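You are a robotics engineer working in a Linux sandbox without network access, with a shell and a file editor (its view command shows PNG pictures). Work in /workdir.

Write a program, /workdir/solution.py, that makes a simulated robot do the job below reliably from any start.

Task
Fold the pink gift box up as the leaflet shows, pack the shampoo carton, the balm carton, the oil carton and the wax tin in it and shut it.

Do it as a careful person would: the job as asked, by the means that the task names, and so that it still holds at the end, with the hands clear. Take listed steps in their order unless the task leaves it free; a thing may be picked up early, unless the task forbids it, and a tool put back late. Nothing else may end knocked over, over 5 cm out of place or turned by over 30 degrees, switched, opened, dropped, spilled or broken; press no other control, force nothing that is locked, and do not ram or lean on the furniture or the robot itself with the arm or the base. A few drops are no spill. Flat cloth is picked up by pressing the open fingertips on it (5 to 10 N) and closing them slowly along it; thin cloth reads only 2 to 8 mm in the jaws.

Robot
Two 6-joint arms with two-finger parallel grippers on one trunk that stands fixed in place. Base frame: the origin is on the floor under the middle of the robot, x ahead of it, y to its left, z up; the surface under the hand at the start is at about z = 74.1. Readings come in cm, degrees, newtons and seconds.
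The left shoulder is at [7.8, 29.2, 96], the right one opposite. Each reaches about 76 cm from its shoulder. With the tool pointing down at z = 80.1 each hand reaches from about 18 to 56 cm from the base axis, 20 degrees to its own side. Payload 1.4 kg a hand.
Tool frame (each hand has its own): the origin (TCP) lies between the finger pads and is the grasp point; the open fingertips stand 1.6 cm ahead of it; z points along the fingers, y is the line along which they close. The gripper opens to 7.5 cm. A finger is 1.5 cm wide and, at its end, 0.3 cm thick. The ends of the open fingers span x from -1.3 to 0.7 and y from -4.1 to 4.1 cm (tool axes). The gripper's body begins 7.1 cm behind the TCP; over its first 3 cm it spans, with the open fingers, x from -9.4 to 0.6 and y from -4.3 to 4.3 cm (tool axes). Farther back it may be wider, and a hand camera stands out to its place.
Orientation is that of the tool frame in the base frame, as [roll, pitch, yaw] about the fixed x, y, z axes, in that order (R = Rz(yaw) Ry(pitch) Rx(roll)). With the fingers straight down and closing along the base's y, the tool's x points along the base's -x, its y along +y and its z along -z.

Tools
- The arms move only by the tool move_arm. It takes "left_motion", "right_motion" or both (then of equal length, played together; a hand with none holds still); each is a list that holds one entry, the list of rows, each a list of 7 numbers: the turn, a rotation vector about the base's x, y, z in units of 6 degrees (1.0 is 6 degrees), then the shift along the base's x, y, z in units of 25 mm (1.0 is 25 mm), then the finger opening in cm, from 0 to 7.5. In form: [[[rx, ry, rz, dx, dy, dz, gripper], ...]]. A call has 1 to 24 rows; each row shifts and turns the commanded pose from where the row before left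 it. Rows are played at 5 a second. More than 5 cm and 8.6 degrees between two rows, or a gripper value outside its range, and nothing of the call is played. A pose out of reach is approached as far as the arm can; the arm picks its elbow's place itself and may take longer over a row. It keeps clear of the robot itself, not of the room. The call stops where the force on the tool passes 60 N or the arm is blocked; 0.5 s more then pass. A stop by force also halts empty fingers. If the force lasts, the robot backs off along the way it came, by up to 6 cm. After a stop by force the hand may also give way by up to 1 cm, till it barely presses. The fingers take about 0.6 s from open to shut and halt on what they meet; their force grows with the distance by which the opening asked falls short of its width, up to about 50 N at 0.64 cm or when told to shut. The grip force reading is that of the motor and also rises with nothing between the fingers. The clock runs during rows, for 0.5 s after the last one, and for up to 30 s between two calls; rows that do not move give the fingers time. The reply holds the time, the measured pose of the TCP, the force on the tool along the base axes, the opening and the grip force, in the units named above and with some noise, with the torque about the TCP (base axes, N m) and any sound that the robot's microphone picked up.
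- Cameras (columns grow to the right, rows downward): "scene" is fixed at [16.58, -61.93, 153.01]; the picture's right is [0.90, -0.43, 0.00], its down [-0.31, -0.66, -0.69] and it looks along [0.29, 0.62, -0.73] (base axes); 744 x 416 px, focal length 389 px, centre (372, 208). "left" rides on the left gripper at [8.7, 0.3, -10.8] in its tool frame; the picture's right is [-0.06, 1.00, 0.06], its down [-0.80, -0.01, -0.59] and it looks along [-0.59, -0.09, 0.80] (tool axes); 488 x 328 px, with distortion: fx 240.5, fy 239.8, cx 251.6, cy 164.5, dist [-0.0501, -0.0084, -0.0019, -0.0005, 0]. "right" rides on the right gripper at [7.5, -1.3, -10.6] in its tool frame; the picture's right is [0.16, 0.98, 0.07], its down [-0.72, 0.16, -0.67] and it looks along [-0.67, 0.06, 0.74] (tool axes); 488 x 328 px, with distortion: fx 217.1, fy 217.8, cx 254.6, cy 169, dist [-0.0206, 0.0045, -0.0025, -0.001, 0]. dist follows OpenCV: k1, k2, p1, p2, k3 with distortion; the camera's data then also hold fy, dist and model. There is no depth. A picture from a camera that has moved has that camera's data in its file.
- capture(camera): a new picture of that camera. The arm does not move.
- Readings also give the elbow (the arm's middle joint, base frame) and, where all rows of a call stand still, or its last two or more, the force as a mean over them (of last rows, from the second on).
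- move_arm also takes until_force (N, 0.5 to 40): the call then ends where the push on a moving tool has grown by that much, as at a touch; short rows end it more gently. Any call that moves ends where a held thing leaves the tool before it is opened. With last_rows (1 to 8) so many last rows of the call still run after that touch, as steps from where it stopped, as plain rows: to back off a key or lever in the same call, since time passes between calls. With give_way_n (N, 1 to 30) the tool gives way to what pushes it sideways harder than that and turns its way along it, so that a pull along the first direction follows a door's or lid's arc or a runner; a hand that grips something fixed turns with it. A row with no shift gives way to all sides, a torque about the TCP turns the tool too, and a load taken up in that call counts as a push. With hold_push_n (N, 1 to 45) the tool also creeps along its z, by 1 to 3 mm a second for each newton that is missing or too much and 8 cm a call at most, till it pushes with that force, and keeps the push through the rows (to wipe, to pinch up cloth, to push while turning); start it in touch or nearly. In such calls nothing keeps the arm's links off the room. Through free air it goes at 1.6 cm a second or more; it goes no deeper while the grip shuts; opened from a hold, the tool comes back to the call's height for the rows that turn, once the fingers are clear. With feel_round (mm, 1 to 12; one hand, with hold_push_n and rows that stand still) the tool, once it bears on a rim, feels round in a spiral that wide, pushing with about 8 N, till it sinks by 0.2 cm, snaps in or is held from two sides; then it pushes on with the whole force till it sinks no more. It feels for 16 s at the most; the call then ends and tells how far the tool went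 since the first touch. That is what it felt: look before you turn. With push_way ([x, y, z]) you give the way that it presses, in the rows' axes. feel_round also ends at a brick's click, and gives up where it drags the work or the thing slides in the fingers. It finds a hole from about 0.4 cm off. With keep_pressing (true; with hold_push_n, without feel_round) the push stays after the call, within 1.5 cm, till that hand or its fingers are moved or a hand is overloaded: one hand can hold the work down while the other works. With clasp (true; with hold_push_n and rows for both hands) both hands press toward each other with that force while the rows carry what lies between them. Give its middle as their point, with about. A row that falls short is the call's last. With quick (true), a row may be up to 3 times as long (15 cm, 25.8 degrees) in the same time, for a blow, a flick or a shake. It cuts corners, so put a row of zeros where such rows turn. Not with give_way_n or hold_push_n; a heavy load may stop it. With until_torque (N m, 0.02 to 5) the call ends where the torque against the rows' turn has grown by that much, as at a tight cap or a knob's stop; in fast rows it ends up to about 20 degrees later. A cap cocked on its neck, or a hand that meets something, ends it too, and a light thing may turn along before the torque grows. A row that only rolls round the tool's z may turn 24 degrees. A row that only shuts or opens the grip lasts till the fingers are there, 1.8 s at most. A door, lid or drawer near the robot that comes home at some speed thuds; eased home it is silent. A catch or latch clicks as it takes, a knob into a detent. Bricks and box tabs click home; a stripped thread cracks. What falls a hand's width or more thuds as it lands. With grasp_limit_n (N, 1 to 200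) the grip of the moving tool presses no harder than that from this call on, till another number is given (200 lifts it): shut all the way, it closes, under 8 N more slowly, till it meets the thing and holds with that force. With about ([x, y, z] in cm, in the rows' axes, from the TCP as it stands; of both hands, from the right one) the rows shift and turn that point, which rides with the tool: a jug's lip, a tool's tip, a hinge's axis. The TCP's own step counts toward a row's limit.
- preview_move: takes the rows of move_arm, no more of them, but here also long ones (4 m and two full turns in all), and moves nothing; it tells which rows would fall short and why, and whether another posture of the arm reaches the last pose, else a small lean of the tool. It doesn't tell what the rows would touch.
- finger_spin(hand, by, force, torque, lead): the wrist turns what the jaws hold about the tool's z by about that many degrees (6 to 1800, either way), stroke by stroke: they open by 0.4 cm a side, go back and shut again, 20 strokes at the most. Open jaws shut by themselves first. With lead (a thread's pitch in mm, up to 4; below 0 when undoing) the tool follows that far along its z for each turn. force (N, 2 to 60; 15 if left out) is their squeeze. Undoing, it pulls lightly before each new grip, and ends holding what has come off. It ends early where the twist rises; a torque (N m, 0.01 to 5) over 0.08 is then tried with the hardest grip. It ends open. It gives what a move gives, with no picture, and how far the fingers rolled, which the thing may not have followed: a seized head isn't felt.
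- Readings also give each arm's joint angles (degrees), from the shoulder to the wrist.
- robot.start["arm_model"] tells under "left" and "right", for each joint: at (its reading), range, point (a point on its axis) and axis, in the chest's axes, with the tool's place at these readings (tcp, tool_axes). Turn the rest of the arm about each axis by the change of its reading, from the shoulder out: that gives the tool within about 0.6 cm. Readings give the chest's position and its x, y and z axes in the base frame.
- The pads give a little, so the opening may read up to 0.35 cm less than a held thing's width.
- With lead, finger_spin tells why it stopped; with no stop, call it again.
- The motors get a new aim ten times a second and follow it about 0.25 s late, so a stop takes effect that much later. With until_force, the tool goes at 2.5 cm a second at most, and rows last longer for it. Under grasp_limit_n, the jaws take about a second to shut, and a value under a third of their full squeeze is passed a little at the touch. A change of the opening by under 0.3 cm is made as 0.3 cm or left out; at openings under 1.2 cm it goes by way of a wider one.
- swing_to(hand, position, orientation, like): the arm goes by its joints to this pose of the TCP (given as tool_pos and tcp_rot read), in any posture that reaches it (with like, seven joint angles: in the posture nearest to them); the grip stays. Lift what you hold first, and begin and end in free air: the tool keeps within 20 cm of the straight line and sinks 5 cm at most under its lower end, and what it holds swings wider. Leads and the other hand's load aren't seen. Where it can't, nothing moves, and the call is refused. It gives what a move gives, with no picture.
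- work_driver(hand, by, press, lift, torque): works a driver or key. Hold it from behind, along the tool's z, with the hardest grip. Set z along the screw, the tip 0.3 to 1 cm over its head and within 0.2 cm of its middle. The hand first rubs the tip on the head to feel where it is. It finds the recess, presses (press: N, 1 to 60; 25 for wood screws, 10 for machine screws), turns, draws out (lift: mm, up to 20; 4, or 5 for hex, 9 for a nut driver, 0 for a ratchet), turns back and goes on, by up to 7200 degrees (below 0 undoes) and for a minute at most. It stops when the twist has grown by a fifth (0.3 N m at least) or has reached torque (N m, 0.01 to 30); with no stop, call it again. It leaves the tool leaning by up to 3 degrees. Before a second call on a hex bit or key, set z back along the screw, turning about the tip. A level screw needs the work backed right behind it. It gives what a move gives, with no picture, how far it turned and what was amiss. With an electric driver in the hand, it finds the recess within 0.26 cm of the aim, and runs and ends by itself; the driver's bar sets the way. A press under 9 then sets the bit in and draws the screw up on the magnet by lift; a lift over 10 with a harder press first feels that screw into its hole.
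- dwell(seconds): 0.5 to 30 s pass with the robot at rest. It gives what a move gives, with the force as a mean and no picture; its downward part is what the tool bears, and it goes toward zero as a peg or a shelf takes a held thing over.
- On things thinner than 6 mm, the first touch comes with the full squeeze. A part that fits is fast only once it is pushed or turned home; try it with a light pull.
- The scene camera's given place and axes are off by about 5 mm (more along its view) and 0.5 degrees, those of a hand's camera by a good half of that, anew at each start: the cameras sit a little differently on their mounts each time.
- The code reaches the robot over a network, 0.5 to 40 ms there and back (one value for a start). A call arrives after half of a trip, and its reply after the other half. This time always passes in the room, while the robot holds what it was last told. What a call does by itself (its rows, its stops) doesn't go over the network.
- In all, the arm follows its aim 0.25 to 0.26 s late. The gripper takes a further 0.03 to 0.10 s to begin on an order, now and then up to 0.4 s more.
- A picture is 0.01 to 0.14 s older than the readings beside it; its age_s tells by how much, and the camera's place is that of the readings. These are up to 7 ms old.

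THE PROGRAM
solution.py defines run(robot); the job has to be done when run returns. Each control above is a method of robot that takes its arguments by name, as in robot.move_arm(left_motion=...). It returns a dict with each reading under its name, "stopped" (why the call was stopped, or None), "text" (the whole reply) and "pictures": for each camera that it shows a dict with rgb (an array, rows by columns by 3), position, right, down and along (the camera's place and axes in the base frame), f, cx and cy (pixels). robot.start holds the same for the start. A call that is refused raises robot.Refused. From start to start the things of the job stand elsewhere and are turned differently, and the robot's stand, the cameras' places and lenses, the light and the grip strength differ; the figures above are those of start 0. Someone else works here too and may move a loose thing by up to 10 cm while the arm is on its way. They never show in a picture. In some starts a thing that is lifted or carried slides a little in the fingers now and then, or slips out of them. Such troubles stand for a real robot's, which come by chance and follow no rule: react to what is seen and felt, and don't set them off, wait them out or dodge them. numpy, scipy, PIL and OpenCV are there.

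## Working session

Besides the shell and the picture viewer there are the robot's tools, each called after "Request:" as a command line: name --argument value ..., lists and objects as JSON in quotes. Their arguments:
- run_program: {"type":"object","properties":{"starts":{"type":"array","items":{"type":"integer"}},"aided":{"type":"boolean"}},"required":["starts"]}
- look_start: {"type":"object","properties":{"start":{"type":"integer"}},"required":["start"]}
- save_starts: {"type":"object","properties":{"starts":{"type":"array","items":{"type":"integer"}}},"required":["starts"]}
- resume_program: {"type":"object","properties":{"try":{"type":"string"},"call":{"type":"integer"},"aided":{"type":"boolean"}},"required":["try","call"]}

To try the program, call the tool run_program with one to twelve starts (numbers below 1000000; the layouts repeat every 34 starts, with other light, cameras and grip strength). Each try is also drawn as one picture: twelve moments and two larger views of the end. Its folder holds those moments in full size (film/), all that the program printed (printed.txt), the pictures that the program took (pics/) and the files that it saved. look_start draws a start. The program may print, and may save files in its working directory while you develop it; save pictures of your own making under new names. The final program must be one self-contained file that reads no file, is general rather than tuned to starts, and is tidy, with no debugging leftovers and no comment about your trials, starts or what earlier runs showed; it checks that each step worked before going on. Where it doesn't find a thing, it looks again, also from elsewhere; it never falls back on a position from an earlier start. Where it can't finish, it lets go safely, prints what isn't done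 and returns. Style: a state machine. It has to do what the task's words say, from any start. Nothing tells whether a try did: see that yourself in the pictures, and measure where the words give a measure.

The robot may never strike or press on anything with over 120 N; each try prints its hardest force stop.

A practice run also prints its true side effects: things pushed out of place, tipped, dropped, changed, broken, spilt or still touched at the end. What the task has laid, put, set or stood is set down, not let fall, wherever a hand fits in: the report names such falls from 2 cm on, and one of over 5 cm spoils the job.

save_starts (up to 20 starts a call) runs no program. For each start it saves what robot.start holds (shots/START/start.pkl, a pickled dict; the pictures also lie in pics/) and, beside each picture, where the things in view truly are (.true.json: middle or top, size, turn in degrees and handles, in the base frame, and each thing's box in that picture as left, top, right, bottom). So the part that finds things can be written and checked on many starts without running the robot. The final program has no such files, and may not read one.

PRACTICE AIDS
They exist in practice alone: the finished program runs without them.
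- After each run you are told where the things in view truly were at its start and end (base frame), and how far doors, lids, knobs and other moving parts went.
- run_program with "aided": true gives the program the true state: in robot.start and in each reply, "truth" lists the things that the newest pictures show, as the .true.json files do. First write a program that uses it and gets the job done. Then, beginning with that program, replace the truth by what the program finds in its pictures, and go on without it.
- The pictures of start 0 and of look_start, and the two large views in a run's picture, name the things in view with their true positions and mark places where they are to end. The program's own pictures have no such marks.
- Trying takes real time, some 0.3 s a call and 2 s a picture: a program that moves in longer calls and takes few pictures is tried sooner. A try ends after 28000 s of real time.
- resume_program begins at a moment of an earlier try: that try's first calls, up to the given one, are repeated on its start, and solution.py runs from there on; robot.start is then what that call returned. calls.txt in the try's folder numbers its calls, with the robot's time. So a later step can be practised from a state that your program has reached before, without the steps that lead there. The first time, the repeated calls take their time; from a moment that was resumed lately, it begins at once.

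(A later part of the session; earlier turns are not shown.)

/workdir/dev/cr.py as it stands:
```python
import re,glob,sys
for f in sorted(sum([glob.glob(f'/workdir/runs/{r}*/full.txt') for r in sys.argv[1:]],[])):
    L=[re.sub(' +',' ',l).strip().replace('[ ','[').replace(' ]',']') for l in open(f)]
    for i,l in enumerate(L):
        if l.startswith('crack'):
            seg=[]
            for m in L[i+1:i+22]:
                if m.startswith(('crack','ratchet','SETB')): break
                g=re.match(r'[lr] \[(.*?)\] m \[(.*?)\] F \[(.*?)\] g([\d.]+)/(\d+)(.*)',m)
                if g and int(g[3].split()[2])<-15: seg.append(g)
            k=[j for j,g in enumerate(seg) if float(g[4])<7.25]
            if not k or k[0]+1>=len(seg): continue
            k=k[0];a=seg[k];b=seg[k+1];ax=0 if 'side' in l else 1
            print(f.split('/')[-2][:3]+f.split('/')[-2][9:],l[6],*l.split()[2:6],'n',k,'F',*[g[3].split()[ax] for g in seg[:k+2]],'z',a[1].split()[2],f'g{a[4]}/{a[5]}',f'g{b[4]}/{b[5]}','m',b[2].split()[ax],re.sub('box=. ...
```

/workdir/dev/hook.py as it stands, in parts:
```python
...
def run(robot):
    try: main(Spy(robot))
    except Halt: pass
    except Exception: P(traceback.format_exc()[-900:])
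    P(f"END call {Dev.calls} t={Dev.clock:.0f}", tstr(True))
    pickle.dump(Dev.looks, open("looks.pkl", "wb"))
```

```bash
cd /workdir && cat f.sh o.sh && cat dev/xl.py | head -150 && ./f.sh 085_start13 50 62 | cut -c1-230 | head -120
```

```text
#!/bin/bash
sed 's/  */ /g; s/\[ /[/g; s/ \]/]/g' $(ls -d /workdir/runs/${1}* | awk '{print length, $0}' | sort -n | head -1 | cut -d' ' -f2)/full.txt | sed -n "/look#$2 /,/look#$3 /p" | cut -c1-140
#!/bin/bash
sed 's/  */ /g; s/\[ /[/g' $(ls -d /workdir/runs/${1}* | tail -1)/out.txt
_attempt = attempt
class Halt(Exception): pass
Dev.until = None; Dev.fails = 0; Dev.maxfails = 99; Dev.ck = True
def attempt(job, step):
    t = time.process_time(); P("==", step.__name__)
    try: step(job); ok = True
    except (Setback, job.robot.Refused) as e: P("SETBACK", str(e)[:200], traceback.extract_tb(e.__traceback__)[-1].name, [f.name for f in traceback.extract_tb(e.__traceback__)[1:4]]); ok = False
    if ok and Dev.ck and step.__name__ != "recover": checkpoint(job, step.__name__)
    P("   cpu %.0f" % (time.process_time() - t))
    Dev.fails += not ok
    if Dev.fails > Dev.maxfails or (ok and step.__name__ == Dev.until): raise Halt
    return ok
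def trace(cls, *names):
    for n in names:
        def f(self, *a, _f=getattr(cls, n), _n=n, **k):
            P(" ", _n, *[short(x) if isinstance(x, (Stance, Astride, Hold)) else x.name if isinstance(x, Good) else x.hand if isinstance(x, Arm) else np.round(x, 1) if isinstance(x, (float, np.ndarray)) else x for x in a]); return _f(self, *a, **k)
        setattr(cls, n, f)
trace(Folder, "drag", "slide", "crack", "ratchet", "poke_ear", "turn_ear", "scoop_front", "roll_front", "seat_front", "curl_front", "press_tabs", "raise_lid", "press", "bear_down")
trace(Packer, "pick", "stow", "draw_near", "set_down"); trace(Job, "tuck_flap")
 look#50 c409 lrs 0.88 [-0.2 -0.1 -0.1 -0.3] be-:89/93
CK fold_ears c409 t=559 s-=85 be-=93 fe-=92 s+=88 be+=93 fe+=93 box=38.5,-7.6,8,t0
 cpu 36
== fold_front
 l [-1.3 44.3 17.2] m [-0.5 0.1 -0.2] F [0 1 1] g5.0/0 
 r [-1.5 -14.7 7.5] m [-0. -0.1 -0.] F [-1 0 0] g7.5/0 
 crack right rim -1.5 90 12 5.1 33
 r [-1.6 -11. 2.4] m [-0.1 -0.1 -0.1] F [0 0 0] g7.5/0 
 look#51 c413 r 0.84 [-0.1 -0.2 -0.1 -0.3] 
 r [-1.5 -10.9 1.] m [-0. -0. -0.1] F [0 -1 -1] g7.5/0 
 r [-1.4 -11. 0.5] m [0.1 -0.1 0.2] F [0 -2 -7] g7.5/0 
 r [-1.8 -11.1 -0.2] m [-0.3 -0.2 -0.5] F [0 -7 -32] g7.5/0 
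 r [-1.8 -11.1 -0.2] m [-0.3 -0.2 -0.5] F [1 -2 -30] g7.5/0 
 r [-1.8 -11.1 -0.2] m [-0.3 -0.2 -0.4] F [0 -3 -30] g6.9/15 
 r [-1.4 -12. 0.4] m [0.1 0.4 0.1] F [3 5 -27] g5.5/6 rim=14 inner=29
 r [-1.4 -11.9 0.3] m [0.1 0.5 0.] F [1 2 -24] g6.3/0 rim=0 inner=8
 r [-1.3 -12.1 2.7] m [0.2 0.1 0.2] F [0 -1 1] g7.5/0 
 r [-1.5 -12.2 2.9] m [-0. 0. -0.1] F [-1 0 1] g7.5/0 
 look#52 c425 rs 0.88 [-0.1 -0.1 -0.1 0.6] front:0/0 rim:3/0 inner:5/8
 r [-1.6 -15.8 7.5] m [-0. -0.1 -0.] F [1 -1 0] g7.5/0 
 l [-3.1 4.9 7.4] m [-0.1 -0.1 -0.2] F [0 0 0] g5.8/0 
 r [-0.1 -8.8 11.] m [-0.1 -0.1 0.] F [3 1 -1] g3.0/0 
 look#53 c431 lrs 0.88 [-0.1 -0.1 -0.1 0.6] 
 press left [-3.0, 5.0, 0.3] 300 35 6.0 26
 l [-3. 4.8 1.2] m [-0. -0.2 -0.1] F [-1 1 -1] g5.8/0 
 l [-3. 5.1 1.1] m [0. 0.1 -0.2] F [-1 2 1] g5.8/0 
 l [-3.1 5.1 1.] m [-0.1 0.1 -0.3] F [0 -1 0] g5.8/0 
 l [-3.1 5.3 0.2] m [-0.1 0.3 -0.1] F [0 -4 -27] g5.8/0 
 r [-0. -18.4 11.] m [0. 0. -0.1] F [1 -1 1] g3.0/0 
 look#54 c439 rs 0.90 [-0.2 -0.1 -0.1 0.5] front:4/0 rim:-1/0 inner:0/8
 scoop_front right front 0 90 4
 r [0.1 -18.4 0.6] m [0.1 0.2 0.] F [0 0 -1] g3.0/0 
 r [-0.2 -18.6 0.3] m [-0.2 0. -0.3] F [0 0 0] g3.0/0 
 r [-0.2 -18.5 0.3] m [-0.2 0.1 -0.3] F [-1 -1 1] g3.0/0 
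 r [-0. -18.9 0.1] m [-0. -0.1 0.1] F [1 -1 -4] g3.0/0 
 r [-0. -17.4 1.6] m [-0. -0.7 0.2] F [-2 6 0] g3.0/2 rim=5 inner=16
 r [-0.1 -17. 2.7] m [-0.1 -0.8 0.1] F [-1 6 0] g3.0/2 front=5 rim=8 inner=20
 r [-0.1 -16.3 3.9] m [-0.1 -0.6 0.4] F [0 5 0] g3.0/2 front=10 rim=12 inner=25
 r [-0. -15.5 4.9] m [-0. -0.5 0.2] F [2 4 0] g3.0/2 front=14 rim=14 inner=28
 r [0. -14.5 5.8] m [0. -0.3 0.3] F [0 5 1] g3.0/2 front=23
 r [0.1 -13.4 6.9] m [0.1 -0.3 0.5] F [0 3 0] g3.0/1 front=35
 r [0. -12.3 7.7] m [0. -0.4 0.6] F [0 3 0] g3.0/0 front=45 rim=11 inner=25
 r [0. -11.1 8.4] m [0. -0.3 0.7] F [0 2 -1] g3.0/1 front=56
 r [0.1 -9.3 8.8] m [0.1 0.2 0.8] F [-1 2 -1] g3.0/0 front=69 rim=9 inner=22
 r [0.1 -7.8 8.8] m [0.1 -0. 0.8] F [0 1 -1] g3.0/0 front=80
 curl_front right front 0 90 4
 r [0.3 -11.6 3.8] m [0.3 -0.1 0.3] F [-2 0 0] g3.1/0 front=38 rim=1 inner=13
 r [0.3 -11.3 3.5] m [0.3 -0.2 0.4] F [1 0 0] g2.5/0 
 r [0.2 -11.2 3.2] m [0.2 -0.2 0.2] F [0 0 -1] g1.5/0 front=40
 r [0.2 -11. 3.3] m [0.2 0. 0.3] F [0 2 -3] g0.3/32 front=47 rim=6 inner=4
 r [0.3 -11.5 3.] m [0.3 0.4 0.4] F [1 -5 -2] g0.3/33 front=44 rim=9
 r [0.3 -11.6 2.9] m [0.3 0.4 0.5] F [1 -4 -6] g0.3/33 front=41 rim=12
 r [0.3 -11.8 2.7] m [0.3 0.3 0.5] F [3 -4 -6] g0.3/34 front=37 rim=15 inner=6
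 r [0.2 -12. 2.4] m [0.2 0.3 0.5] F [1 -4 -7] g0.3/35 front=32 rim=20
 r [0.3 -12.3 1.9] m [0.3 0.1 0.3] F [1 -2 -7] g0.3/33 front=25 rim=28
 r [0.3 -12.5 1.3] m [0.3 -0. 0.3] F [0 -2 -8] g0.4/34 front=17 rim=36
 r [0.3 -12.7 0.6] m [0.3 -0.1 0.1] F [-1 0 -8] g0.4/35 front=7 rim=47
 r [0.2 -12.5 0.4] m [0.2 0.1 0.2] F [0 2 -18] g0.3/28 front=0 rim=113 inner=4
 r [0.1 -11.2 3.9] m [0.1 -0.5 0.1] F [-1 1 1] g0.3/31 front=47 rim=59 inner=8
 r [0.2 -11.5 10.9] m [0.2 -0.1 0.4] F [1 -1 1] g3.5/0 front=22 inner=12
 r [0.4 -18.6 11.4] m [0.3 -0.2 0.3] F [1 -1 0] g3.0/0 
 look#55 c471 rs 0.92 [-0.2 -0.2 -0.1 -0.5] front:25/22 rim:36/59 inner:35/12
 roll_front right front 0 90 4
 r [0. -14.7 9.5] m [0. 0. 0.2] F [1 -1 0] g5.5/0 
 r [-0.1 -14.8 4.3] m [-0.1 -0. 0.] F [0 0 0] g5.5/0 
 r [-0. -6.6 6.1] m [-0. 0.4 0.5] F [-1 2 0] g5.5/0 front=57 rim=84 inner=16
 r [-0.2 -9.7 3.1] m [-0.2 0.1 -0.1] F [-1 4 3] g5.5/2 front=60 rim=58 inner=12
 r [-0.1 -9.5 3.2] m [-0.1 -0.6 -0.4] F [-2 5 0] g5.5/3 front=64 rim=56
 r [-0.2 -9.3 3.3] m [-0.2 -0.5 -0.3] F [1 6 0] g5.6/6 front=67 rim=52
 r [-0.2 -9. 3.4] m [-0.2 -0.5 -0.2] F [3 6 -1] g5.6/10 front=72 rim=47
 r [-0.2 -8.7 3.5] m [-0.2 -0.5 -0.1] F [0 9 0] g5.7/16 front=77 rim=43
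 r [-0.1 -8.7 3.5] m [-0.1 -0.5 -0.1] F [0 9 0] g5.7/16 
 r [-0.1 -8.7 3.5] m [-0.1 -0.5 -0.1] F [0 8 -1] g5.7/16 
 r [-0.1 -8.7 3.5] m [-0.1 -0.5 -0.1] F [0 7 0] g5.7/15 
 r [-0.1 -9.4 3.2] m [-0.1 -1.1 0.5] F [3 7 -6] g5.2/15 front=61 rim=67 inner=16
 r [-0.1 -9. 3.3] m [-0.1 -0.7 0.9] F [6 5 -7] g5.2/16 front=65 rim=71
 r [-0.1 -9.6 2.6] m [-0.1 -1.3 0.4] F [4 6 -10] g5.1/16 front=51 rim=91 inner=22
 r [-0.1 -9.4 2.6] m [-0.1 -1. 0.6] F [4 6 -12] g5.1/16 s-=89 fe-=97 inner=24 fe+=96
 seat_front right front 0 90 4
 r [-0.1 -10. 2.3] m [-0.1 -1.7 1.4] F [3 4 -10] g4.8/16 fe-=95 fe+=94
 r [-0.1 -9.3 2.1] m [-0.1 -1. 1.] F [-1 1 -4] g4.8/30 fe-=92 front=49 inner=28 s+=90 fe+=91
 r [-0.1 -10.2 2.2] m [-0.1 -1.9 1.3] F [2 4 -9] g4.7/29 rim=86 inner=32
 r [-0.1 -9.5 2.] m [-0.1 -1.2 0.9] F [1 2 -3] g4.4/41 fe-=87 front=47 rim=47 inner=76 fe+=89
 r [-0.1 -10.5 2.1] m [-0.1 -2.2 1.2] F [3 5 -8] g4.4/40 
 r [-0.1 -9.6 2.] m [-0.1 -1.3 0.9] F [-1 1 -4] g4.3/52 rim=44 inner=79
 r [-0.1 -10.5 2.1] m [-0.1 -2.2 1.2] F [2 5 -8] g4.3/52 
 r [-0.1 -9.6 2.] m [-0.1 -1.3 0.9] F [0 1 -4] g4.3/51 
 r [-0.1 -10.5 2.1] m [-0.1 -2.2 1.2] F [1 4 -8] g4.3/52 
 r [-0.1 -9.6 2.] m [-0.1 -1.3 0.9] F [0 1 -4] g4.3/52 
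 r [-0.1 -11.1 2.2] m [-0.1 -2.8 1.1] F [2 5 -7] g4.3/53 fe-=90 front=49 fe+=92
 >> stopped in row 5 (right hand): the held thing left the tool; the commanded pose is now the measured one
 r [-0.1 -9.1 2.] m [0. -0.1 0.1] F [-2 0 2] g4.3/52 
 r [-0.1 -11. 3.1] m [-0.1 -2. 0.8] F [0 4 -3] g6.8/2 front=51 rim=50 inner=46
SETBACK the front wall did not roll over seat_front ['fold_front', 'f', 'seat_front']
 cpu 12
== recover
 l [-2.8 5.3 0.5] m [0.1 -0.2 0.3] F [1 -1 -3] g5.8/0 s+=88
 r [0. -7.7 2.9] m [0.1 -0.1 0.1] F [0 1 0] g6.8/0 front=47
 l [-2.9 5.8 0.5] m [-0.1 0.5 0.] F [0 0 0] g7.5/0 s-=85 front=43 box=38.5,-7.2,8,t0
 r [0.2 -7.6 3.2] m [0.2 0. 0.2] F [0 0 0] g7.5/0 front=40
 r [0.5 -7.5 9.8] m [0.3 0.1 0.3] F [-2 0 1] g7.5/0 
 l [-3. 6.8 7.4] m [-0.2 1. -0.1] F [0 1 1] g7.5/0 
 r [-10.5 -26.9 17.5] m [-0.2 0.1 0.1] F [-3 0 0] g7.5/0 
 l [-0.9 45.4 16.9] m [0. 1. -0.5] F [1 1 1] g7.5/0 
 look#56 c512 lrs 0.93 [-0.2 -0. -0.1 0.1] front:41/40 rim:47/50 inner:46/46
 l [2. 20.8 15.4] m [-0.3 -0.1 -0.] F [0 -1 0] g0.6/0 
 r [-2.5 -12.6 15.3] m [-0. 0.2 -0.1] F [1 0 0] g0.5/0 
 look#57 c517 lrs 0.92 [-0.2 -0.1 -0.1 0.1] front:41/40 rim:49/50 inner:48/46
 look#58 c520 lrs 0.92 [-0.2 -0.1 -0.1 0.1] 
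 r [-10.8 -27.5 17.4] m [-0.1 0. 0.] F [0 0 0] g0.5/0 
 l [-0.6 44. 19.4] m [-0.1 0.2 0.] F [-1 0 0] g3.0/0 
 look#59 c525 lrs 0.95 [-0.2 -0.1 -0.1 0.1] 
 cpu 8
== fold_front
 l [-3.3 4.7 7.6] m [-0.3 -0.3 0.] F [2 -2 -1] g6.0/0 
 r [0.1 -8.9 11.] m [0.1 -0.2 -0.] F [0 0 0] g3.0/0 
 look#60 c530 lrs 0.86 [-0.2 -0.1 -0.1 0.1] 
 press left [-3.0, 5.0, 0.3] 300 35 6.0 26
 l [-3.3 4.8 1.3] m [-0.3 -0.2 0.1] F [1 0 0] g6.0/0 
 l [-3.1 4.9 1.4] m [-0.1 -0.1 0.1] F [1 -1 0] g6.0/0 
```

```bash
cd /workdir && cat > dev/sec.sh <<'E'
#!/bin/bash
# dev/sec.sh RUN from to [nth]
sed 's/  */ /g; s/\[ /[/g; s/ \]/]/g' $(ls -d /workdir/runs/${1}* | awk '{print length, $0}' | sort -n | head -1 | cut -d' ' -f2)/full.txt | awk -v a="$2" -v b="$3" -v n="${4:-1}" '!on && $0 ~ a {k++; if (k==n) {on=1; print; next}} on {print; if ($0 ~ b) exit}' | cut -c1-140
E
chmod +x dev/sec.sh; dev/sec.sh 085_start15 " roll_front" " seat_front"; dev/sec.sh 085_start15 " roll_front" "SETBACK" 2;  dev/sec.sh 085_start5 " roll_front" "look#"
```

```text
 roll_front right front 0 90 4
 r [0. -14.5 9.3] m [0. 0.1 -0.] F [-1 -1 0] g5.5/0 
 r [0. -14.7 4.3] m [0. -0. -0.] F [-1 0 -1] g5.5/0 
 r [-0. -6.4 6.4] m [-0. 0.6 0.7] F [0 2 -1] g5.5/0 rim=79 inner=16 front=61
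 r [0.1 -9.7 3.2] m [0.1 0.2 -0.1] F [0 1 0] g5.6/4 rim=69 inner=14
 r [0.1 -9.5 3.3] m [0.1 -0.6 -0.3] F [-1 5 1] g5.6/6 front=65
 r [0.1 -9.3 3.3] m [0.1 -0.6 -0.3] F [-1 6 2] g5.6/9 rim=64 front=68
 r [0.1 -9. 3.5] m [0.1 -0.5 -0.2] F [0 7 4] g5.7/17 rim=60 front=73
 r [0.1 -9. 3.4] m [0.1 -0.7 -0.2] F [0 9 0] g5.7/17 
 r [0.1 -8.9 3.5] m [0.1 -0.6 -0.2] F [0 9 0] g5.7/18 rim=58
 r [0.1 -8.8 3.5] m [0.1 -0.6 -0.1] F [1 9 1] g5.7/19 front=75
 r [0.1 -8.8 3.5] m [0.1 -0.6 -0.1] F [1 8 0] g5.7/19 
 r [0.1 -9.4 3.2] m [0.1 -1.1 0.6] F [2 9 -7] g5.2/16 rim=79 inner=19 front=61
 r [0.1 -8.8 3.3] m [0.1 -0.5 0.9] F [1 6 -8] g5.2/17 rim=82 inner=21 front=66
 r [0.1 -7.9 3.3] m [0.1 0.4 1.1] F [1 5 -11] g5.2/17 front=74 s+=88 fe+=100
 r [0.1 -7.3 3.4] m [0.1 1.1 1.4] F [2 4 -14] g5.2/17 front=78 fe+=105
 seat_front right front 0 90 4
 roll_front right front 0 90 4
 r [-0.1 -12.9 9.5] m [-0.1 -0.1 0.2] F [0 -1 -1] g5.5/0 
 r [-0.1 -12.9 4.8] m [-0.1 -0.1 -0.1] F [1 0 0] g5.5/0 
 r [0.2 -6.1 5.9] m [0.2 0.8 0.7] F [1 1 0] g5.5/0 rim=33 front=47
 r [0.2 -9.3 3.3] m [0.2 0.5 0.1] F [-1 2 2] g5.6/1 front=70
 r [0.2 -8.8 3.5] m [0.2 -0.2 -0.1] F [0 3 2] g5.6/1 front=79
 r [0.2 -8.4 3.5] m [0.2 -0.2 -0.1] F [-2 3 -1] g5.6/1 front=84
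 r [0.2 -8.1 3.2] m [0.2 0.2 0.5] F [0 3 -3] g4.7/1 fe-=92 front=90
 r [0.2 -8. 2.4] m [0.2 0.3 0.] F [1 3 -3] g4.0/1 rim=39 inner=77
 r [0.2 -8. 2.1] m [0.2 0.3 -0.1] F [0 4 -4] g3.3/2 rim=44 inner=92
 r [0.2 -8. 2.] m [0.2 0.3 0.] F [1 5 -6] g2.5/7 fe-=89 rim=48 inner=102 s-=86 fe+=91
 seat_front right front 0 90 4
 r [0.2 -8.1 0.7] m [0.2 0.2 -0.2] F [-2 -1 0] g3.0/1 rim=50 inner=100 front=88
 r [0.3 -8.3 0.5] m [0.3 0. -0.6] F [0 -1 4] g0.9/31 rim=59 inner=121 front=91 s-=88
 r [0.3 -8.2 0.5] m [0.3 0.1 -0.6] F [-2 -2 1] g0.9/32 
 r [0.1 -8.3 0.6] m [0.1 0.3 -0.5] F [1 5 -2] g1.0/37 inner=119
 r [0.2 -8.6 0.9] m [0.2 0.3 -0.2] F [0 4 -4] g1.4/24 rim=62
 r [0.1 -8.9 1.] m [0.1 0.3 -0.1] F [1 7 -5] g1.8/26 inner=117
 r [0.3 -8.2 0.6] m [0.3 0.1 -0.5] F [-1 -2 1] g2.5/2 rim=59 inner=100 front=88
 r [0.3 -6.9 0.6] m [0. 0. -0.] F [-1 -1 -1] g2.5/2 
 r [-0. -9.3 1.5] m [-0. -0.4 -0.3] F [1 2 0] g6.8/0 rim=34 inner=72 front=72
 r [0.1 -6. 8.5] m [0.1 -0.1 0.] F [1 0 2] g6.8/0 front=52
 l [-3.1 4.9 0.5] m [0.3 -0.1 0.4] F [2 -3 -9] g6.1/0 
 l [-2.9 4.8 7.6] m [0.2 -0.1 0.1] F [0 0 0] g6.1/0 
 look#53 c498 lrs 0.86 [-0.3 0.1 0.1 -0.3] rim:52/33 inner:55/72 front:52/52
SETBACK the tabs have not clicked home fold_front ['fold_front']
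 roll_front right front 2 90 12
 r [2. -15.1 9.4] m [-0. 0.1 0.] F [0 0 -1] g5.5/0 
 r [1.9 -15.2 4.3] m [-0.1 -0. 0.] F [1 -1 1] g5.5/0 
 r [2. -6.8 6.2] m [-0. 0.3 0.4] F [-2 3 0] g5.5/0 rim=67 inner=18 front=71
 r [2.1 -9.3 3.6] m [0.1 0.5 0.4] F [1 2 1] g5.5/2 rim=62
 r [2.1 -8.7 3.8] m [0.1 -0.3 0.2] F [-1 4 -1] g5.5/1 rim=55 front=80
 r [2.1 -8.3 3.9] m [0.1 -0.1 0.2] F [-1 4 0] g5.5/1 rim=49 inner=15 front=86
 r [2.1 -7.9 3.8] m [0.1 0.4 1.2] F [2 8 -9] g4.7/0 rim=55 front=91 fe-=103 fe+=98
 r [2.2 -8. 3.3] m [0.2 0.3 0.9] F [2 6 -7] g4.2/0 rim=60 inner=35
 r [2.2 -7.9 3.3] m [0.2 0.4 1.1] F [3 7 -15] g3.4/7 rim=80 inner=31 fe-=95 fe+=95 s-=89 s+=88
 r [2.2 -7.9 3.3] m [0.2 0.5 1.3] F [1 4 -15] g2.5/9 rim=91 inner=37 fe-=93 fe+=93 s+=90
 seat_front right front 2 90 12
 r [2.4 -8.1 2.3] m [0.4 0.2 1.4] F [3 4 -10] g2.9/1 rim=98 inner=45
 r [2.5 -7.8 2.2] m [0.5 0.5 1.1] F [1 1 -8] g1.9/28 rim=92 inner=68 front=89 fe-=91 fe+=91
 r [2.4 -8.1 1.2] m [0.4 0.2 0.3] F [-1 0 -4] g3.0/0 rim=95 inner=56
 r [2.3 -7.8 1.2] m [0.3 0.5 0.1] F [-2 2 -1] g1.4/37 rim=72 inner=100
 r [2.3 -8.1 1.] m [0.3 0.2 0.1] F [-1 0 1] g3.0/1 rim=77 inner=77
 r [2.4 -8.2 1.] m [0.4 0.1 -0.1] F [0 0 0] g0.9/44 rim=69 inner=111
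 r [2.3 -8.1 1.] m [0.3 0.2 -0.1] F [-2 -2 -2] g0.9/45 
 r [2.3 -8.3 1.] m [0.3 0.4 -0.1] F [1 4 -6] g1.0/24 rim=75 inner=105
 >> heard: click, click
 r [2.3 -8.6 1.1] m [0.3 0.3 0.] F [1 5 -6] g1.4/24 rim=83 inner=98 front=91
 r [1.6 -8.5 0.6] m [-0.4 -0.2 -0.5] F [-1 -1 0] g2.3/0 front=89
 r [1.5 -7.3 0.6] m [-0.1 -0.1 -0.] F [2 1 0] g2.3/0 
 r [2. -8.9 1.8] m [0. 0. -0.] F [0 0 0] g6.8/0 
 r [2.1 -5.5 7.4] m [0.1 0. -0.1] F [0 0 0] g6.8/0 
 l [-3.1 5.1 0.5] m [0.4 -0. 0.5] F [0 -1 -4] g5.9/0 
 l [-3.1 5.2 7.6] m [0. 0.1 0.1] F [0 0 1] g5.9/0 
 look#49 c441 lrs 0.92 [-0.2 -0.3 0. -0.5] rim:76/82 inner:79/97 front:88/89
```

```bash
cd /workdir && dev/sec.sh 085_start1 " crack" "look#8" ; echo; dev/sec.sh 082_start1 " crack" "look#8"; python3 dev/cr.py 085_start1 085_start5 085_start6 085_start9 085_start13 085_start15 085_start19 085_start22 | cut -c1-200 | head -70
```

```text
 crack right side- 6 -90 19 4.7 26
 r [-6.9 -6. 2.3] m [-0. 0. -0.2] F [-1 0 -1] g7.5/0 
 look#3 c30 r 0.80 [-0.2 0.3 -0. -0.2] 
 r [-6.9 -6. 1.] m [-0.1 -0. -0.1] F [0 0 0] g7.5/0 
 r [-6.9 -6. 1.] m [-0. -0. -0.1] F [0 -1 0] g7.5/0 
 r [-6.9 -5.8 0.8] m [-0. 0.2 0.5] F [-1 0 -9] g7.5/0 
 r [-7.4 -6. 0.1] m [-0.5 -0. -0.2] F [-8 0 -27] g7.4/0 
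 r [-7.4 -6.1 -0.1] m [-0.5 -0.1 -0.4] F [-2 0 -25] g7.4/0 
 r [-7.5 -6.1 -0.1] m [-0.7 -0.1 -0.4] F [-1 -1 -27] g6.8/8 
 r [-7.1 -6.2 0.5] m [1.2 -0.2 0.2] F [5 2 -23] g5.5/0 box=50.6,-8.8,-5,t0
 r [-7. -6.1 0.5] m [1.3 -0.1 0.2] F [1 1 -23] g6.3/0 
 r [-7.1 -5.9 2.9] m [0.2 0.1 0.4] F [0 0 1] g7.5/0 box=51.0,-8.8,-5,t0
 r [-7.3 -5.9 3.] m [-0.1 0.1 -0.] F [-2 0 0] g7.5/0 
 look#4 c43 rs 0.81 [-0.4 0.3 -0.1 -0.4] s-:-2/0
 crack right side- 6 -90 19 4.7 26
 r [-6.9 -5.9 2.6] m [-0. 0.1 0.1] F [0 -1 0] g7.5/0 
 look#5 c45 r 0.86 [-0.4 0.2 -0.1 -0.4] 
 r [-7. -6.1 1.1] m [-0.1 -0.1 -0.] F [-1 0 0] g7.5/0 
 r [-7. -6.1 1.] m [-0.2 -0.1 -0.1] F [0 1 0] g7.5/0 
 r [-6.9 -6. 1.] m [-0. -0. -0.1] F [1 0 -1] g7.5/0 
 r [-7. -5.9 0.7] m [-0.1 0.1 0.4] F [-1 2 -9] g7.5/0 
 r [-7.3 -6.1 -0.] m [-0.5 -0.1 -0.3] F [-6 0 -33] g7.4/0 
 r [-7.4 -6.1 -0.1] m [-0.5 -0.1 -0.4] F [-3 1 -31] g7.4/0 
 r [-7.4 -6.1 -0.1] m [-0.6 -0.1 -0.4] F [1 0 -31] g6.8/7 box=50.7,-8.8,-5,t0
 r [-6.8 -6.4 0.5] m [1.5 -0.4 0.2] F [5 2 -26] g5.4/0 box=51.6,-8.6,-4,t0
 r [-6.6 -6.3 0.5] m [1.7 -0.3 0.2] F [2 0 -26] g6.3/0 
 r [-6.8 -5.9 2.3] m [0.2 0.1 -0.2] F [0 0 2] g7.5/0 box=52.0,-8.6,-3,t0
 r [-6.6 -5.9 3.4] m [0.3 0.1 0.4] F [-1 0 1] g7.5/0 
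 look#6 c59 rs 0.85 [-0.3 0.3 -0.1 -0.7] s-:-2/0
 crack right side- 6 -90 19 4.7 26
 r [-7. -6. 2.6] m [-0.1 0. 0.1] F [0 0 -1] g7.5/0 
 look#7 c61 r 0.86 [-0.3 0.3 -0.1 -0.7] 
 r [-6.9 -6. 0.9] m [-0.1 0. -0.2] F [2 1 -1] g7.5/0 
 r [-6.9 -6. 0.9] m [-0. -0. -0.2] F [-1 0 0] g7.5/0 
 r [-6.9 -6. 0.9] m [-0. -0. -0.2] F [0 0 0] g7.5/0 
 r [-6.7 -5.8 0.8] m [0.1 0.2 0.5] F [0 0 -6] g7.5/0 
 r [-7.1 -5.9 0.1] m [-0.3 0.1 -0.2] F [-7 1 -30] g7.4/0 
 r [-7.1 -5.9 -0.] m [-0.3 0.1 -0.3] F [-6 -1 -30] g7.4/0 
 r [-7.1 -5.9 -0.1] m [-0.3 0.1 -0.4] F [-2 -1 -34] g7.4/0 
 r [-7.2 -6. -0.1] m [-0.4 0. -0.4] F [-1 -1 -31] g6.9/16 
 r [-6.8 -6.4 0.4] m [1.5 -0.4 0.2] F [6 2 -28] g5.3/0 box=52.9,-8.3,-1,t0
 r [-6.7 -6.4 0.4] m [1.6 -0.4 0.1] F [4 1 -28] g6.2/0 
 r [-7. -5.9 2.8] m [0.1 0.1 0.3] F [-2 0 1] g7.5/0 box=53.3,-8.3,-1,t0
 r [-7. -6. 3.1] m [-0. -0. 0.1] F [-1 0 0] g7.5/0 
 look#8 c76 rs 0.83 [-0.4 0.2 -0.1 -0.2] s-:-1/1

 crack right side- 6 -90 19 4.7 26
 r [-6.8 -6.1 2.4] m [0.1 -0.1 -0.1] F [-1 0 0] g7.5/0 
 look#3 c30 r 0.63 [-0.6 0. 0. -0.4] 
 r [-6.8 -6.1 1.1] m [0.1 -0.1 0.] F [-2 -1 0] g7.5/0 
 r [-6.7 -5.8 0.9] m [0.2 0.2 0.6] F [-1 0 -7] g7.5/0 
 r [-7.2 -5.8 0.3] m [-0.4 0.2 0.] F [-7 -1 -29] g7.4/0 
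 r [-7.2 -5.9 0.1] m [-0.4 0.1 -0.1] F [-5 0 -26] g7.4/0 
 r [-7.3 -5.9 0.1] m [-0.4 0.1 -0.2] F [0 1 -27] g7.5/0 
 r [-7.3 -5.9 0.1] m [-0.4 0.1 -0.2] F [0 -1 -27] g6.8/15 
 r [-7.8 -6.1 0.7] m [0.5 -0.1 0.4] F [6 2 -23] g5.6/8 s-=33
 r [-7.6 -6. 0.6] m [0.7 -0. 0.4] F [2 0 -23] g6.2/0 s-=10
 r [-7.9 -5.9 2.6] m [0.1 0.1 0.1] F [0 0 0] g7.5/0 
 r [-8. -6. 3.] m [0. 0. -0.] F [-1 0 1] g7.5/0 
 look#4 c43 rs 0.67 [-0.7 -0.2 0.1 -0.9] s-:9/10
 ratchet right side- 6 -90 19 4.7 172
 r [-7.1 -6. 1.1] m [-0.2 0. -0.] F [0 0 -1] g7.5/0 
 r [-7.1 -6.1 1.] m [-0.2 -0.1 -0.1] F [1 0 -1] g7.5/0 
 r [-7. -6. 1.] m [-0.1 0. -0.1] F [0 1 1] g7.5/0 
 r [-7.1 -5.9 0.4] m [-0.3 0.1 0.1] F [-7 0 -24] g7.4/0 
 r [-7.6 -6. 0.2] m [-0.7 0. -0.1] F [0 0 -25] g6.5/13 
 r [-7.6 -6. 0.6] m [-0.7 0. 0.3] F [2 0 -26] g6.1/7 s-=36
 r [-8.3 -6.1 0.5] m [-1.4 -0.1 0.2] F [0 -4 -23] g4.5/7 s-=46
 r [-9.1 -6.1 0.9] m [-2.3 -0.1 0.6] F [3 -2 -24] g4.3/10 
 r [-9. -6.1 0.6] m [-2.1 -0.1 0.3] F [-1 -1 -24] g7.4/0 s-=15
 r [-7. -5.9 2.8] m [0.2 0.1 0.3] F [2 0 -1] g7.5/0 box=50.5,-8.9,-5,t0
 r [-6.9 -6. 3.] m [0.1 -0. -0.] F [-1 0 0] g7.5/0 
 look#5 c57 rs 0.66 [-0.7 -0.1 0. -1.1] s-:14/16
 ratchet right side- 6 -90 19 4.7 172
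 r [-6.9 -6.1 1.2] m [-0.1 -0.1 0.1] F [0 0 0] g7.5/0 
 r [-7.1 -6.1 0.3] m [-0.3 -0.1 -0.] F [-3 1 -25] g7.4/0 
 r [-7.3 -6.1 0.4] m [-0.5 -0.1 0.1] F [1 0 -23] g6.6/12 s-=17
 r [-7.5 -6.1 0.5] m [-0.7 -0.1 0.3] F [0 1 -25] g5.9/9 s-=42
 r [-7.7 -6.2 0.7] m [-1. -0.2 0.4] F [2 1 -24] g5.2/7 s-=60
 r [-8. -6.1 0.6] m [-1.2 -0.1 0.3] F [-2 0 -24] g7.4/0 s-=27
 r [-7.2 -6. 2.6] m [-0.1 0. 0.1] F [2 0 0] g7.5/0 
 r [-7. -6.2 3.] m [0.2 -0.2 -0.] F [3 1 1] g7.5/0 
 look#6 c68 rs 0.65 [-0.5 -0.1 -0. 0.2] s-:24/27
 ratchet right side- 6 -90 19 4.7 172
 r [-6.8 -5.9 1.] m [-0.3 0.1 -0.1] F [-1 0 -1] g7.5/0 
 r [-6.8 -6.1 0.9] m [-0.2 -0.1 -0.2] F [1 0 0] g7.5/0 
 r [-6.8 -6.1 0.9] m [-0.3 -0.1 -0.2] F [1 0 0] g7.5/0 
 r [-6.8 -5.9 0.4] m [-0.3 0.1 0.1] F [0 0 -25] g7.5/0 
 r [-7. -6. 0.4] m [-0.4 0. 0.1] F [2 0 -23] g6.6/11 box=50.2,-8.9,-6,t0
 r [-7. -6. 0.6] m [-0.4 0. 0.3] F [3 0 -22] g5.8/6 s-=52
 r [-7.6 -6.1 0.5] m [-1.1 -0.1 0.2] F [3 0 -21] g4.5/5 s-=70
 r [-8.3 -6.2 0.6] m [-1.8 -0.2 0.3] F [2 -1 -23] g3.9/15 s-=63 box=51.0,-8.8,-4,t0
 r [-8.4 -6.1 0.5] m [-1.9 -0.1 0.3] F [0 0 -24] g7.4/0 s-=33
 r [-6.6 -5.6 3.] m [0.3 0.4 0.5] F [5 2 0] g7.5/0 
 r [-6.4 -6.1 3.] m [0.2 -0.1 0.] F [-1 -1 0] g7.5/0 
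 look#7 c82 rs 0.67 [-0.7 -0.1 -0. -0.8] s-:35/33
 ratchet right side- 6 -90 19 4.7 172
 r [-6.2 -5.8 1.] m [-0.1 0.2 -0.1] F [-1 0 0] g7.5/0 
 r [-6.1 -6. 1.] m [0. 0. -0.1] F [1 1 1] g7.5/0 
 r [-6.3 -5.9 0.4] m [-0.2 0.1 0.1] F [1 1 -25] g7.5/0 
 r [-6.4 -5.9 0.4] m [-0.3 0.1 0.1] F [0 1 -23] g6.7/9 
 r [-6.4 -5.9 0.5] m [-0.3 0.1 0.2] F [1 0 -24] g5.9/7 s-=56
 r [-7. -6. 0.5] m [-0.8 0. 0.2] F [-1 0 -28] g4.5/5 s-=72 box=51.4,-8.7,-4,t0
 r [-7.8 -6.1 0.6] m [-1.7 -0.1 0.3] F [3 0 -23] g3.9/7 s-=65 box=51.9,-8.6,-3,t0
 r [-8.6 -6.1 1.2] m [-2.2 -0.1 0.7] F [4 1 -24] g3.8/11 s-=68
 r [-8.1 -6.1 0.8] m [-2. -0.1 0.6] F [-2 -2 -23] g3.8/11 s-=66
 r [-8. -5.9 0.5] m [-1.9 0.1 0.2] F [-2 -1 -24] g7.4/0 s-=35
 r [-6.5 -6. 2.8] m [-0.1 0. 0.3] F [2 0 0] g7.5/0 
 r [-6.5 -6.2 2.9] m [0. -0.2 -0.1] F [-1 0 0] g7.5/0 
 look#8 c97 rs 0.64 [-0.6 -0. -0. -0.6] s-:36/35
0851 r side- 6 -90 19 n 2 F -8 -2 -1 5 z -0.1 g6.8/8 g5.5/0 m 1.2  
0851 r side- 6 -90 19 n 2 F -6 -3 1 5 z -0.1 g6.8/7 g5.4/0 m 1.5  
0851 r side- 6 -90 19 n 3 F -7 -6 -2 -1 6 z -0.1 g6.9/16 g5.3/0 m 1.5  
0851 r side- 6 -90 19 n 3 F -11 -6 -2 2 4 z -0.1 g6.9/16 g5.4/0 m 1.9  
0851 r side- 0 -90 19 n 1 F 1 2 6 z -0. g7.0/23 g5.2/0 m 2.2  
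0851 r side- 0 -90 19 n 1 F -5 -1 5 z -0. g6.8/9 g5.5/0 m 1.7  
0851 r side- 0 -90 19 n 1 F 1 0 5 z 0. g6.9/17 g5.5/0 m 7.4  
0851 r side- 3 -90 19 n 1 F 0 -1 6 z 0. g6.8/12 g5.5/0 m 7.4  
0851 r side- 6 90 4 n 1 F 2 1 7 z 0. g6.9/16 g5.5/0 m 10.5  s-=7 
0851 l side- -6 90 19 n 1 F -1 1 5 z -0.1 g7.0/23 g5.7/14 m 4.2  s-=26 
08513 l side- 0 90 12 n 2 F -6 -1 0 3 z 0.5 g6.9/15 g5.6/10 m 0.6  s-=33
08513 l side+ 0 -90 12 n 1 F 3 0 -3 z 0.3 g6.8/12 g5.5/0 m -0.7 
08513 l side+ 0 -90 12 n 1 F 3 0 -4 z 0.2 g7.0/21 g5.7/10 m -0.4  s+=36
08513 r rim -1.5 90 12 n 2 F -7 -2 -3 5 z -0.2 g6.9/15 g5.5/6 m 0.4  rim=14 inner=29
08513 l flap 0 -90 4 n 2 F 7 1 2 -5 z 0.1 g6.8/12 g5.2/0 m -0.3  flap=21
08513 l wing+ 2 -90 4 n 3 F 0 1 1 0 0 z 0.5 g6.8/10 g5.4/0 m 0.3  w+=53
08513 l wing- -2 90 -3 n 3 F -1 -3 -1 0 1 z 0.1 g6.8/11 g5.5/0 m -0.2 
08513 l wing- -2 90 -3 n 2 F -1 0 -1 1 z 0.2 g6.8/10 g5.4/0 m -0.2  w-=13
08513 l side- 0 90 12 n 2 F -6 -1 0 3 z 0.5 g6.9/15 g5.6/10 m 0.6  s-=33
08513 l side+ 0 -90 12 n 1 F 3 0 -3 z 0.3 g6.8/12 g5.5/0 m -0.7 
08513 l side+ 0 -90 12 n 1 F 3 0 -4 z 0.2 g7.0/21 g5.7/10 m -0.4  s+=36
08513 r rim -1.5 90 12 n 2 F -7 -2 -3 5 z -0.2 g6.9/15 g5.5/6 m 0.4  rim=14 inner=29
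08513 l flap 0 -90 4 n 2 F 7 1 2 -5 z 0.1 g6.8/12 g5.2/0 m -0.3  flap=21
08513 l wing+ 2 -90 4 n 3 F 0 1 1 0 0 z 0.5 g6.8/10 g5.4/0 m 0.3  w+=53
08513 l wing- -2 90 -3 n 3 F -1 -3 -1 0 1 z 0.1 g6.8/11 g5.5/0 m -0.2 
08513 l wing- -2 90 -3 n 2 F -1 0 -1 1 z 0.2 g6.8/10 g5.4/0 m -0.2  w-=13
08515 l side- -3 90 12 n 2 F -5 0 0 7 z 0. g6.7/9 g5.5/4 m 0.4  s-=33
08515 r side+ -3 90 19 n 2 F 6 4 0 -3 z 0.3 g6.8/9 g5.4/0 m -0.8  s+=3
08515 r side+ -3 90 19 n 2 F 5 2 3 -4 z -0.1 g6.8/9 g5.6/2 m -0.9  s+=38
08515 r rim -1.5 90 12 n 2 F -5 -3 -3 5 z -0.1 g6.9/14 g5.6/8 m 0.6  rim=14 inner=30
08515 l side- -3 90 12 n 2 F -5 0 0 7 z 0. g6.7/9 g5.5/4 m 0.4  s-=33
08515 r side+ -3 90 19 n 2 F 6 4 0 -3 z 0.3 g6.8/9 g5.4/0 m -0.8  s+=3
08515 r side+ -3 90 19 n 2 F 5 2 3 -4 z -0.1 g6.8/9 g5.6/2 m -0.9  s+=38
08515 r rim -1.5 90 12 n 2 F -5 -3 -3 5 z -0.1 g6.9/14 g5.6/8 m 0.6  rim=14 inner=30
08519 r side- 0 -90 12 n 1 F -3 0 5 z 0.2 g7.0/22 g5.3/0 m 0.5  s-=31 
08519 r side+ -3 90 12 n 1 F 3 1 -3 z 0.4 g6.9/16 g5.5/0 m -1.  s+=32 
08519 r rim -1.5 90 12 n 2 F -4 -2 -1 4 z 0.2 g6.8/15 g5.6/5 m 0.6  inner=29 rim=14
08519 l flap 0 -90 12 n 1 F 3 1 -6 z 0.1 g6.8/10 g5.4/0 m -0.3  flap=50 
08519 l flap 0 -90 12 n 2 F -1 2 1 2 z 0.9 g6.7/3 g5.3/0 m -1.2  flap=29
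08519 l wing+ 0 -90 -3 n 1 F 0 2 6 z 1.3 g6.9/15 g5.4/0 m 0.1  back=33 lid=-43 w+=59
08519 l wing- 0 90 -3 n 2 F 2 1 2 1 z 1.3 g7.2/33 g5.5/0 m 0.4  w-=64
08519 r side- 0 -90 12 n 1 F -3 0 5 z 0.2 g7.0/22 g5.3/0 m 0.5  s-=31 
08519 r side+ -3 90 12 n 1 F 3 1 -3 z 0.4 g6.9/16 g5.5/0 m -1.  s+=32 
08519 r rim -1.5 90 12 n 2 F -4 -2 -1 4 z 0.2 g6.8/15 g5.6/5 m 0.6  inner=29 rim=14
08519 l flap 0 -90 12 n 1 F 3 1 -6 z 0.1 g6.8/10 g5.4/0 m -0.3  flap=50 
08519 l flap 0 -90 12 n 2 F -1 2 1 2 z 0.9 g6.7/3 g5.3/0 m -1.2  flap=29
08519 l wing+ 0 -90 -3 n 1 F 0 2 6 z 1.3 g6.9/15 g5.4/0 m 0.1  back=33 lid=-43 w+=59
08519 l wing- 0 90 -3 n 2 F 2 1 2 1 z 1.3 g7.2/33 g5.5/0 m 0.4  w-=64
08522 l side+ 0 90 4 n 1 F 0 -1 -6 z -0. g6.9/15 g5.7/9 m -0.7  s+=38
08522 l side- 6 -90 19 n 6 F -9 -5 -8 -5 -5 -1 -1 3 z 0.1 g6.7/4 g5.6/0 m 2.2 
08522 l side- 6 -90 19 n 7 F -7 -8 -7 -7 -7 -7 -6 -2 1 z -0.1 g6.8/8 g5.4/0 m 2.8 
08522 l side- 6 -90 19 n 7 F -8 -8 -8 -8 -6 -6 0 -4 2 z -0.4 g6.7/9 g5.4/0 m 2.9 
08522 l side- 6 -90 19 n 6 F -13 -9 -10 -8 -12 -4 -4 3 z -0.4 g6.7/8 g5.5/0 m 2.7 
08522 l side- 6 -90 19 n 7 F -8 -7 -9 -8 -9 -8 -2 -4 3 z -0.4 g6.8/8 g5.5/0 m 3. 
08522 l side- 6 -90 19 n 7 F -11 -12 -7 -10 -8 -12 -3 -2 1 z -0.4 g6.7/6 g5.4/0 m 3. 
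08522 l side- 6 -90 19 n 7 F -10 -8 -10 -10 -11 -8 -1 -3 1 z -0.3 g6.7/8 g5.5/0 m 3. 
08522 l side- 6 -90 19 n 7 F -7 -8 -15 -9 -14 -6 -10 -3 2 z -0.3 g6.8/12 g5.4/0 m 3. 
08522 l side- 6 -90 19 n 5 F -8 -8 -8 -9 -6 -4 3 z -0.2 g6.7/7 g5.5/0 m 2.6 
08522 l side- 6 -90 19 n 7 F -8 -9 -8 -7 -11 -8 -10 -9 -2 z 0.1 g6.5/0 g5.5/0 m 3.9 
08522 l side- 0 -90 4 n 2 F -7 0 -3 7 z -0.3 g6.9/15 g5.8/11 m 1.6  s-=34 
08522 l side- 0 -90 4 n 2 F -8 0 -2 4 z -0.3 g6.9/15 g5.5/2 m 1.8  s-=44 
08522 l side- 0 -90 4 n 2 F -8 -1 -2 4 z -0.3 g6.9/15 g5.6/3 m 1.7  s-=54
08522 l rim 1.5 -90 12 n 1 F -5 -1 7 z -0.6 g6.9/13 g5.5/4 m 0.9  rim=15 inner=26 
08522 r flap -3 90 4 n 1 F 6 2 -9 z 0.1 g6.8/13 g5.4/0 m -0.2  flap=50
08522 r wing+ 0 -90 12 n 1 F 0 0 1 z 0.2 g7.0/21 g5.2/0 m 0.1  w+=25
08522 r wing- -2 90 12 n 4 F 0 1 -1 1 1 1 z 0.3 g6.9/14 g5.4/0 m 0.1  w-=3
08522 r wing- -2 90 12 n 2 F 0 2 1 0 z 0.2 g6.9/16 g5.4/0 m 0.1  w-=20
0855 r side- 0 -90 -3 n 2 F -5 0 1 6 z 0.3 g6.9/17 g5.5/4 m 0.5  s-=33 
0855 r side+ 0 90 19 n 2 F 6 0 0 -3 z 0.4 g7.0/24 g5.6/5 m -0.9  s+=34 
0855 r rim -1.5 90 12 n 2 F -9 -4 -4 5 z 0.1 g6.9/17 g5.5/2 m 0.7  rim=16 inner=26 
```

```bash
cd /workdir && cat dev/cr.py; ls runs | awk -F_ '$1>=76' | tr '\n' ' '
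```

```text
import re,glob,sys
for f in sorted(sum([glob.glob(f'/workdir/runs/{r}*/full.txt') for r in sys.argv[1:]],[])):
    L=[re.sub(' +',' ',l).strip().replace('[ ','[').replace(' ]',']') for l in open(f)]
    for i,l in enumerate(L):
        if l.startswith('crack'):
            seg=[]
            for m in L[i+1:i+22]:
                if m.startswith(('crack','ratchet','SETB')): break
                g=re.match(r'[lr] \[(.*?)\] m \[(.*?)\] F \[(.*?)\] g([\d.]+)/(\d+)(.*)',m)
                if g and int(g[3].split()[2])<-15: seg.append(g)
            k=[j for j,g in enumerate(seg) if float(g[4])<7.25]
            if not k or k[0]+1>=len(seg): continue
            k=k[0];a=seg[k];b=seg[k+1];ax=0 if 'side' in l else 1
            print(f.split('/')[-2][:3]+f.split('/')[-2][9:],l[6],*l.split()[2:6],'n',k,'F',*[g[3].split()[ax] for g in seg[:k+2]],'z',a[1].split()[2],f'g{a[4]}/{a[5]}',f'g{b[4]}/{b[5]}','m',b[2].split()[ax],re.sub('box=.*','',b[6]))
076_start2 077_start2 078_start2 079_start0 079_start1 079_start10 079_start11 079_start12 079_start4 079_start8 079_start9 080_start0 081_start1 081_start16 081_start6 082_start0 082_start1 082_start10 082_start16 082_start19 082_start22 082_start6 082_start9 083_start6 084_start6 085_start1 085_start13 085_start15 085_start19 085_start22 085_start5 085_start6 085_start9 
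```

```bash
cd /workdir && cat > dev/cs.py <<'E'
import subprocess,sys,re,collections
out=subprocess.run(['python3','dev/cr.py',*sys.argv[1:]],capture_output=True,text=True).stdout.splitlines()
rows=[]
for l in out:
    p=l.split()
    name=p[2].strip('+-'); along=abs(float(p[3])); lean=int(p[5]); n=int(p[7])
    g=re.findall(r'g([\d.]+)/(\d+)',l); ang=[int(a) for a in re.findall(r'(?:s[+-]|inner|flap|w[+-])=(-?\d+)',l)]
    rows.append(dict(run=p[0],name=name,along=along,lean=lean,n=min(n,4),f=min(int(g[0][1])//4*4,20),ok=bool(ang and max(ang)>20)))
for key in ('name','along','lean','n','f'):
    d=collections.defaultdict(list)
    for r in rows: d[r[key]].append(r['ok'])
    print(key,' '.join(f'{k}:{sum(v)}/{len(v)}' for k,v in sorted(d.items())))
d=collections.defaultdict(list)
for r in rows: d[r['name'],r['lean']].append(r['ok'])
print(' '.join(f'{k[0]},{k[1]}:{sum(v)}/{len(v)}' for k,v in sorted(d.items())))
d=collections.defaultdict(list)
for r in rows: d[r['run']].append(r['ok'])
print(' '.join(f'{k}:{sum(v)}/{len(v)}' for k,v in sorted(d.items())))
E
python3 dev/cs.py 079 082 085
```

```text
name flap:12/18 rim:20/25 side:55/215 wing:20/43
along 0.0:46/70 1.5:19/24 2.0:15/37 3.0:14/32 6.0:13/138
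lean -12:2/36 -3:13/37 4:36/47 12:31/49 19:14/119 26:11/13
n 0:0/1 1:40/66 2:42/151 3:15/31 4:10/52
f 0:3/19 4:9/79 8:23/95 12:40/66 16:13/19 20:19/23
flap,4:9/15 flap,12:3/3 rim,-3:1/1 rim,4:1/1 rim,12:17/22 rim,19:1/1 side,-12:2/36 side,-3:8/15 side,4:17/20 side,12:9/19 side,19:8/112 side,26:11/13 wing,-3:4/21 wing,4:9/11 wing,12:2/5 wing,19:5/6
0790:2/10 0791:3/5 07910:7/9 07911:6/7 07912:7/7 0794:6/6 0798:5/5 0799:5/5 0820:4/12 0821:1/1 08210:5/8 08216:5/6 08219:6/6 08222:8/22 0826:1/100 0829:3/3 0851:1/10 08513:5/8 08515:3/4 08519:7/7 08522:7/19 0855:5/6 0856:3/32 0859:2/3
```

```bash
cd /workdir && cat mk.py && cat dev/x1.py && cat dev/x3.py | head -40 && ls dev && grep -n "def \|^class " dev/x0.py 2>/dev/null | head -40
```

```text
#!/usr/bin/env python3
import sys,glob,zlib,base64,py_compile,pickle
s="".join(open(f).read() for f in sorted(glob.glob('/workdir/src/[a-z]_*.py')))
if len(sys.argv)>1:
    s+=open('/workdir/dev/hook.py').read()+open('/workdir/dev/xl.py').read();ck=None
    if len(sys.argv)>2:
        d=glob.glob('/workdir/runs/%s*'%sys.argv[2]);d=min(d,key=len)
        ck=pickle.load(open(d+'/looks.pkl','rb'))[int(sys.argv[3])]['ck'] if sys.argv[3].isdigit() else open(d+'/ck_%s.pkl'%sys.argv[3],'rb').read()
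        print(d.split('/')[-1],'call',pickle.loads(ck)['calls']);ck=base64.b64encode(zlib.compress(ck))
    s+="CK = %r\nSTART = %r\n"%(ck,sys.argv[4] if len(sys.argv)>4 else "SURVEY")+open('/workdir/dev/%s.py'%sys.argv[1]).read()
open('/workdir/solution.py','w').write(s);py_compile.compile('/workdir/solution.py',doraise=True)
import os
if os.environ.get('U'): s=s.replace('Dev.until = None\n','Dev.until = %r\n'%os.environ['U']);open('/workdir/solution.py','w').write(s)
exec(compile(s,'solution.py','exec'),{'__name__':'x'})
def main(robot):
    Dev.cheat = False; Dev.verbose = 0; Dev.maxfails = 7; Dev.until = None
    work(restore(Job, robot) if CK else Job(robot), State[START])
def main(robot):
    Dev.cheat = False; Dev.verbose = 0; Dev.maxfails = 0; Dev.until = None; Dev.keep = False
    job = restore(Job, robot); W = job.world
    stance, = job.arrange(lambda: job.best(job.flap_options("side-", (0, -3, 3, -6, 6)))); P(short(stance))
    arm = job.arms[stance.hand]; length = 4.74
    job.alone(stance.hand, stance.step(-2.3, 0, 0, WIDE, INNER)); job.look()
    Dev.verbose = -1
    def lag():
        a, b = fk(arm.hand, [arm.command, arm.read]); return "d%.1f/%.0f/%.0f" % (norm(a[:3, 3] - b[:3, 3]), norm(rotvec(a[:3, :3] @ b[:3, :3].T)), abs(arm.command - arm.read).max())
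    def say(*a): P(*a, "g%.2f/%.0f" % (arm.width, arm.squeeze), "F%.0f,%.0f" % (arm.force @ stance.frame()[:3, 0], arm.force[2]), "a%.1f" % Dev.ang["side-"], lag())
    for press, ff in ((28, 0.33), (34, 0.3)):
      try:
        level = job.straddle(stance, length - 7.05, 28); say("level", level)
        def pinched(tilt, more=0.0):
            width = np.interp(tilt, (level, 12, 26), (6.6, 5.6, 5.4))
            x = np.sqrt(length ** 2 - (width * sin(max(tilt + 2, 0))) ** 2) - width * cos(tilt)
            return stance.step(x, BOARD, tilt, width + more, INNER, (-ff * press, -press))
        arm.go(stance.pinch(length - 7.05, level, 7.2, press, 0.6), rest=1); say("pinch")
        for tilt in np.arange(level, 10, 2.4):
            arm.go(pinched(tilt), pinched(tilt + 1.2)); say("%.1f" % (tilt + 1.2))
      except Setback: pass
      job.let_go(stance, -2, 10); job.gauge(stance); P(tstr())
    job.straddle(stance, length - 9, 28)
    for f in range(32, 54, 2):
        arm.go(stance.pinch(length - 9, -3, WIDE, f)); say(f)
brief.py
cal1.py
cal2.py
cal3.py
cal4.py
cam.py
cr.py
cs.py
ed.py
exp_lib.py
hook.py
kin.py
lk.py
model.py
mont.py
off.py
old
pl2.py
plans.py
q1.py
q2.py
q3.py
q4.py
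sec.sh
seq.py
sum.py
sv.py
t2.py
t3.py
t4.py
t5.py
t6.py
t7.py
t8.py
tools.py
track0.py
ve.py
vs.py
vs2.py
vs3.py
vs4.py
vs5.py
x1.py
x2.py
x3.py
xl.py
```

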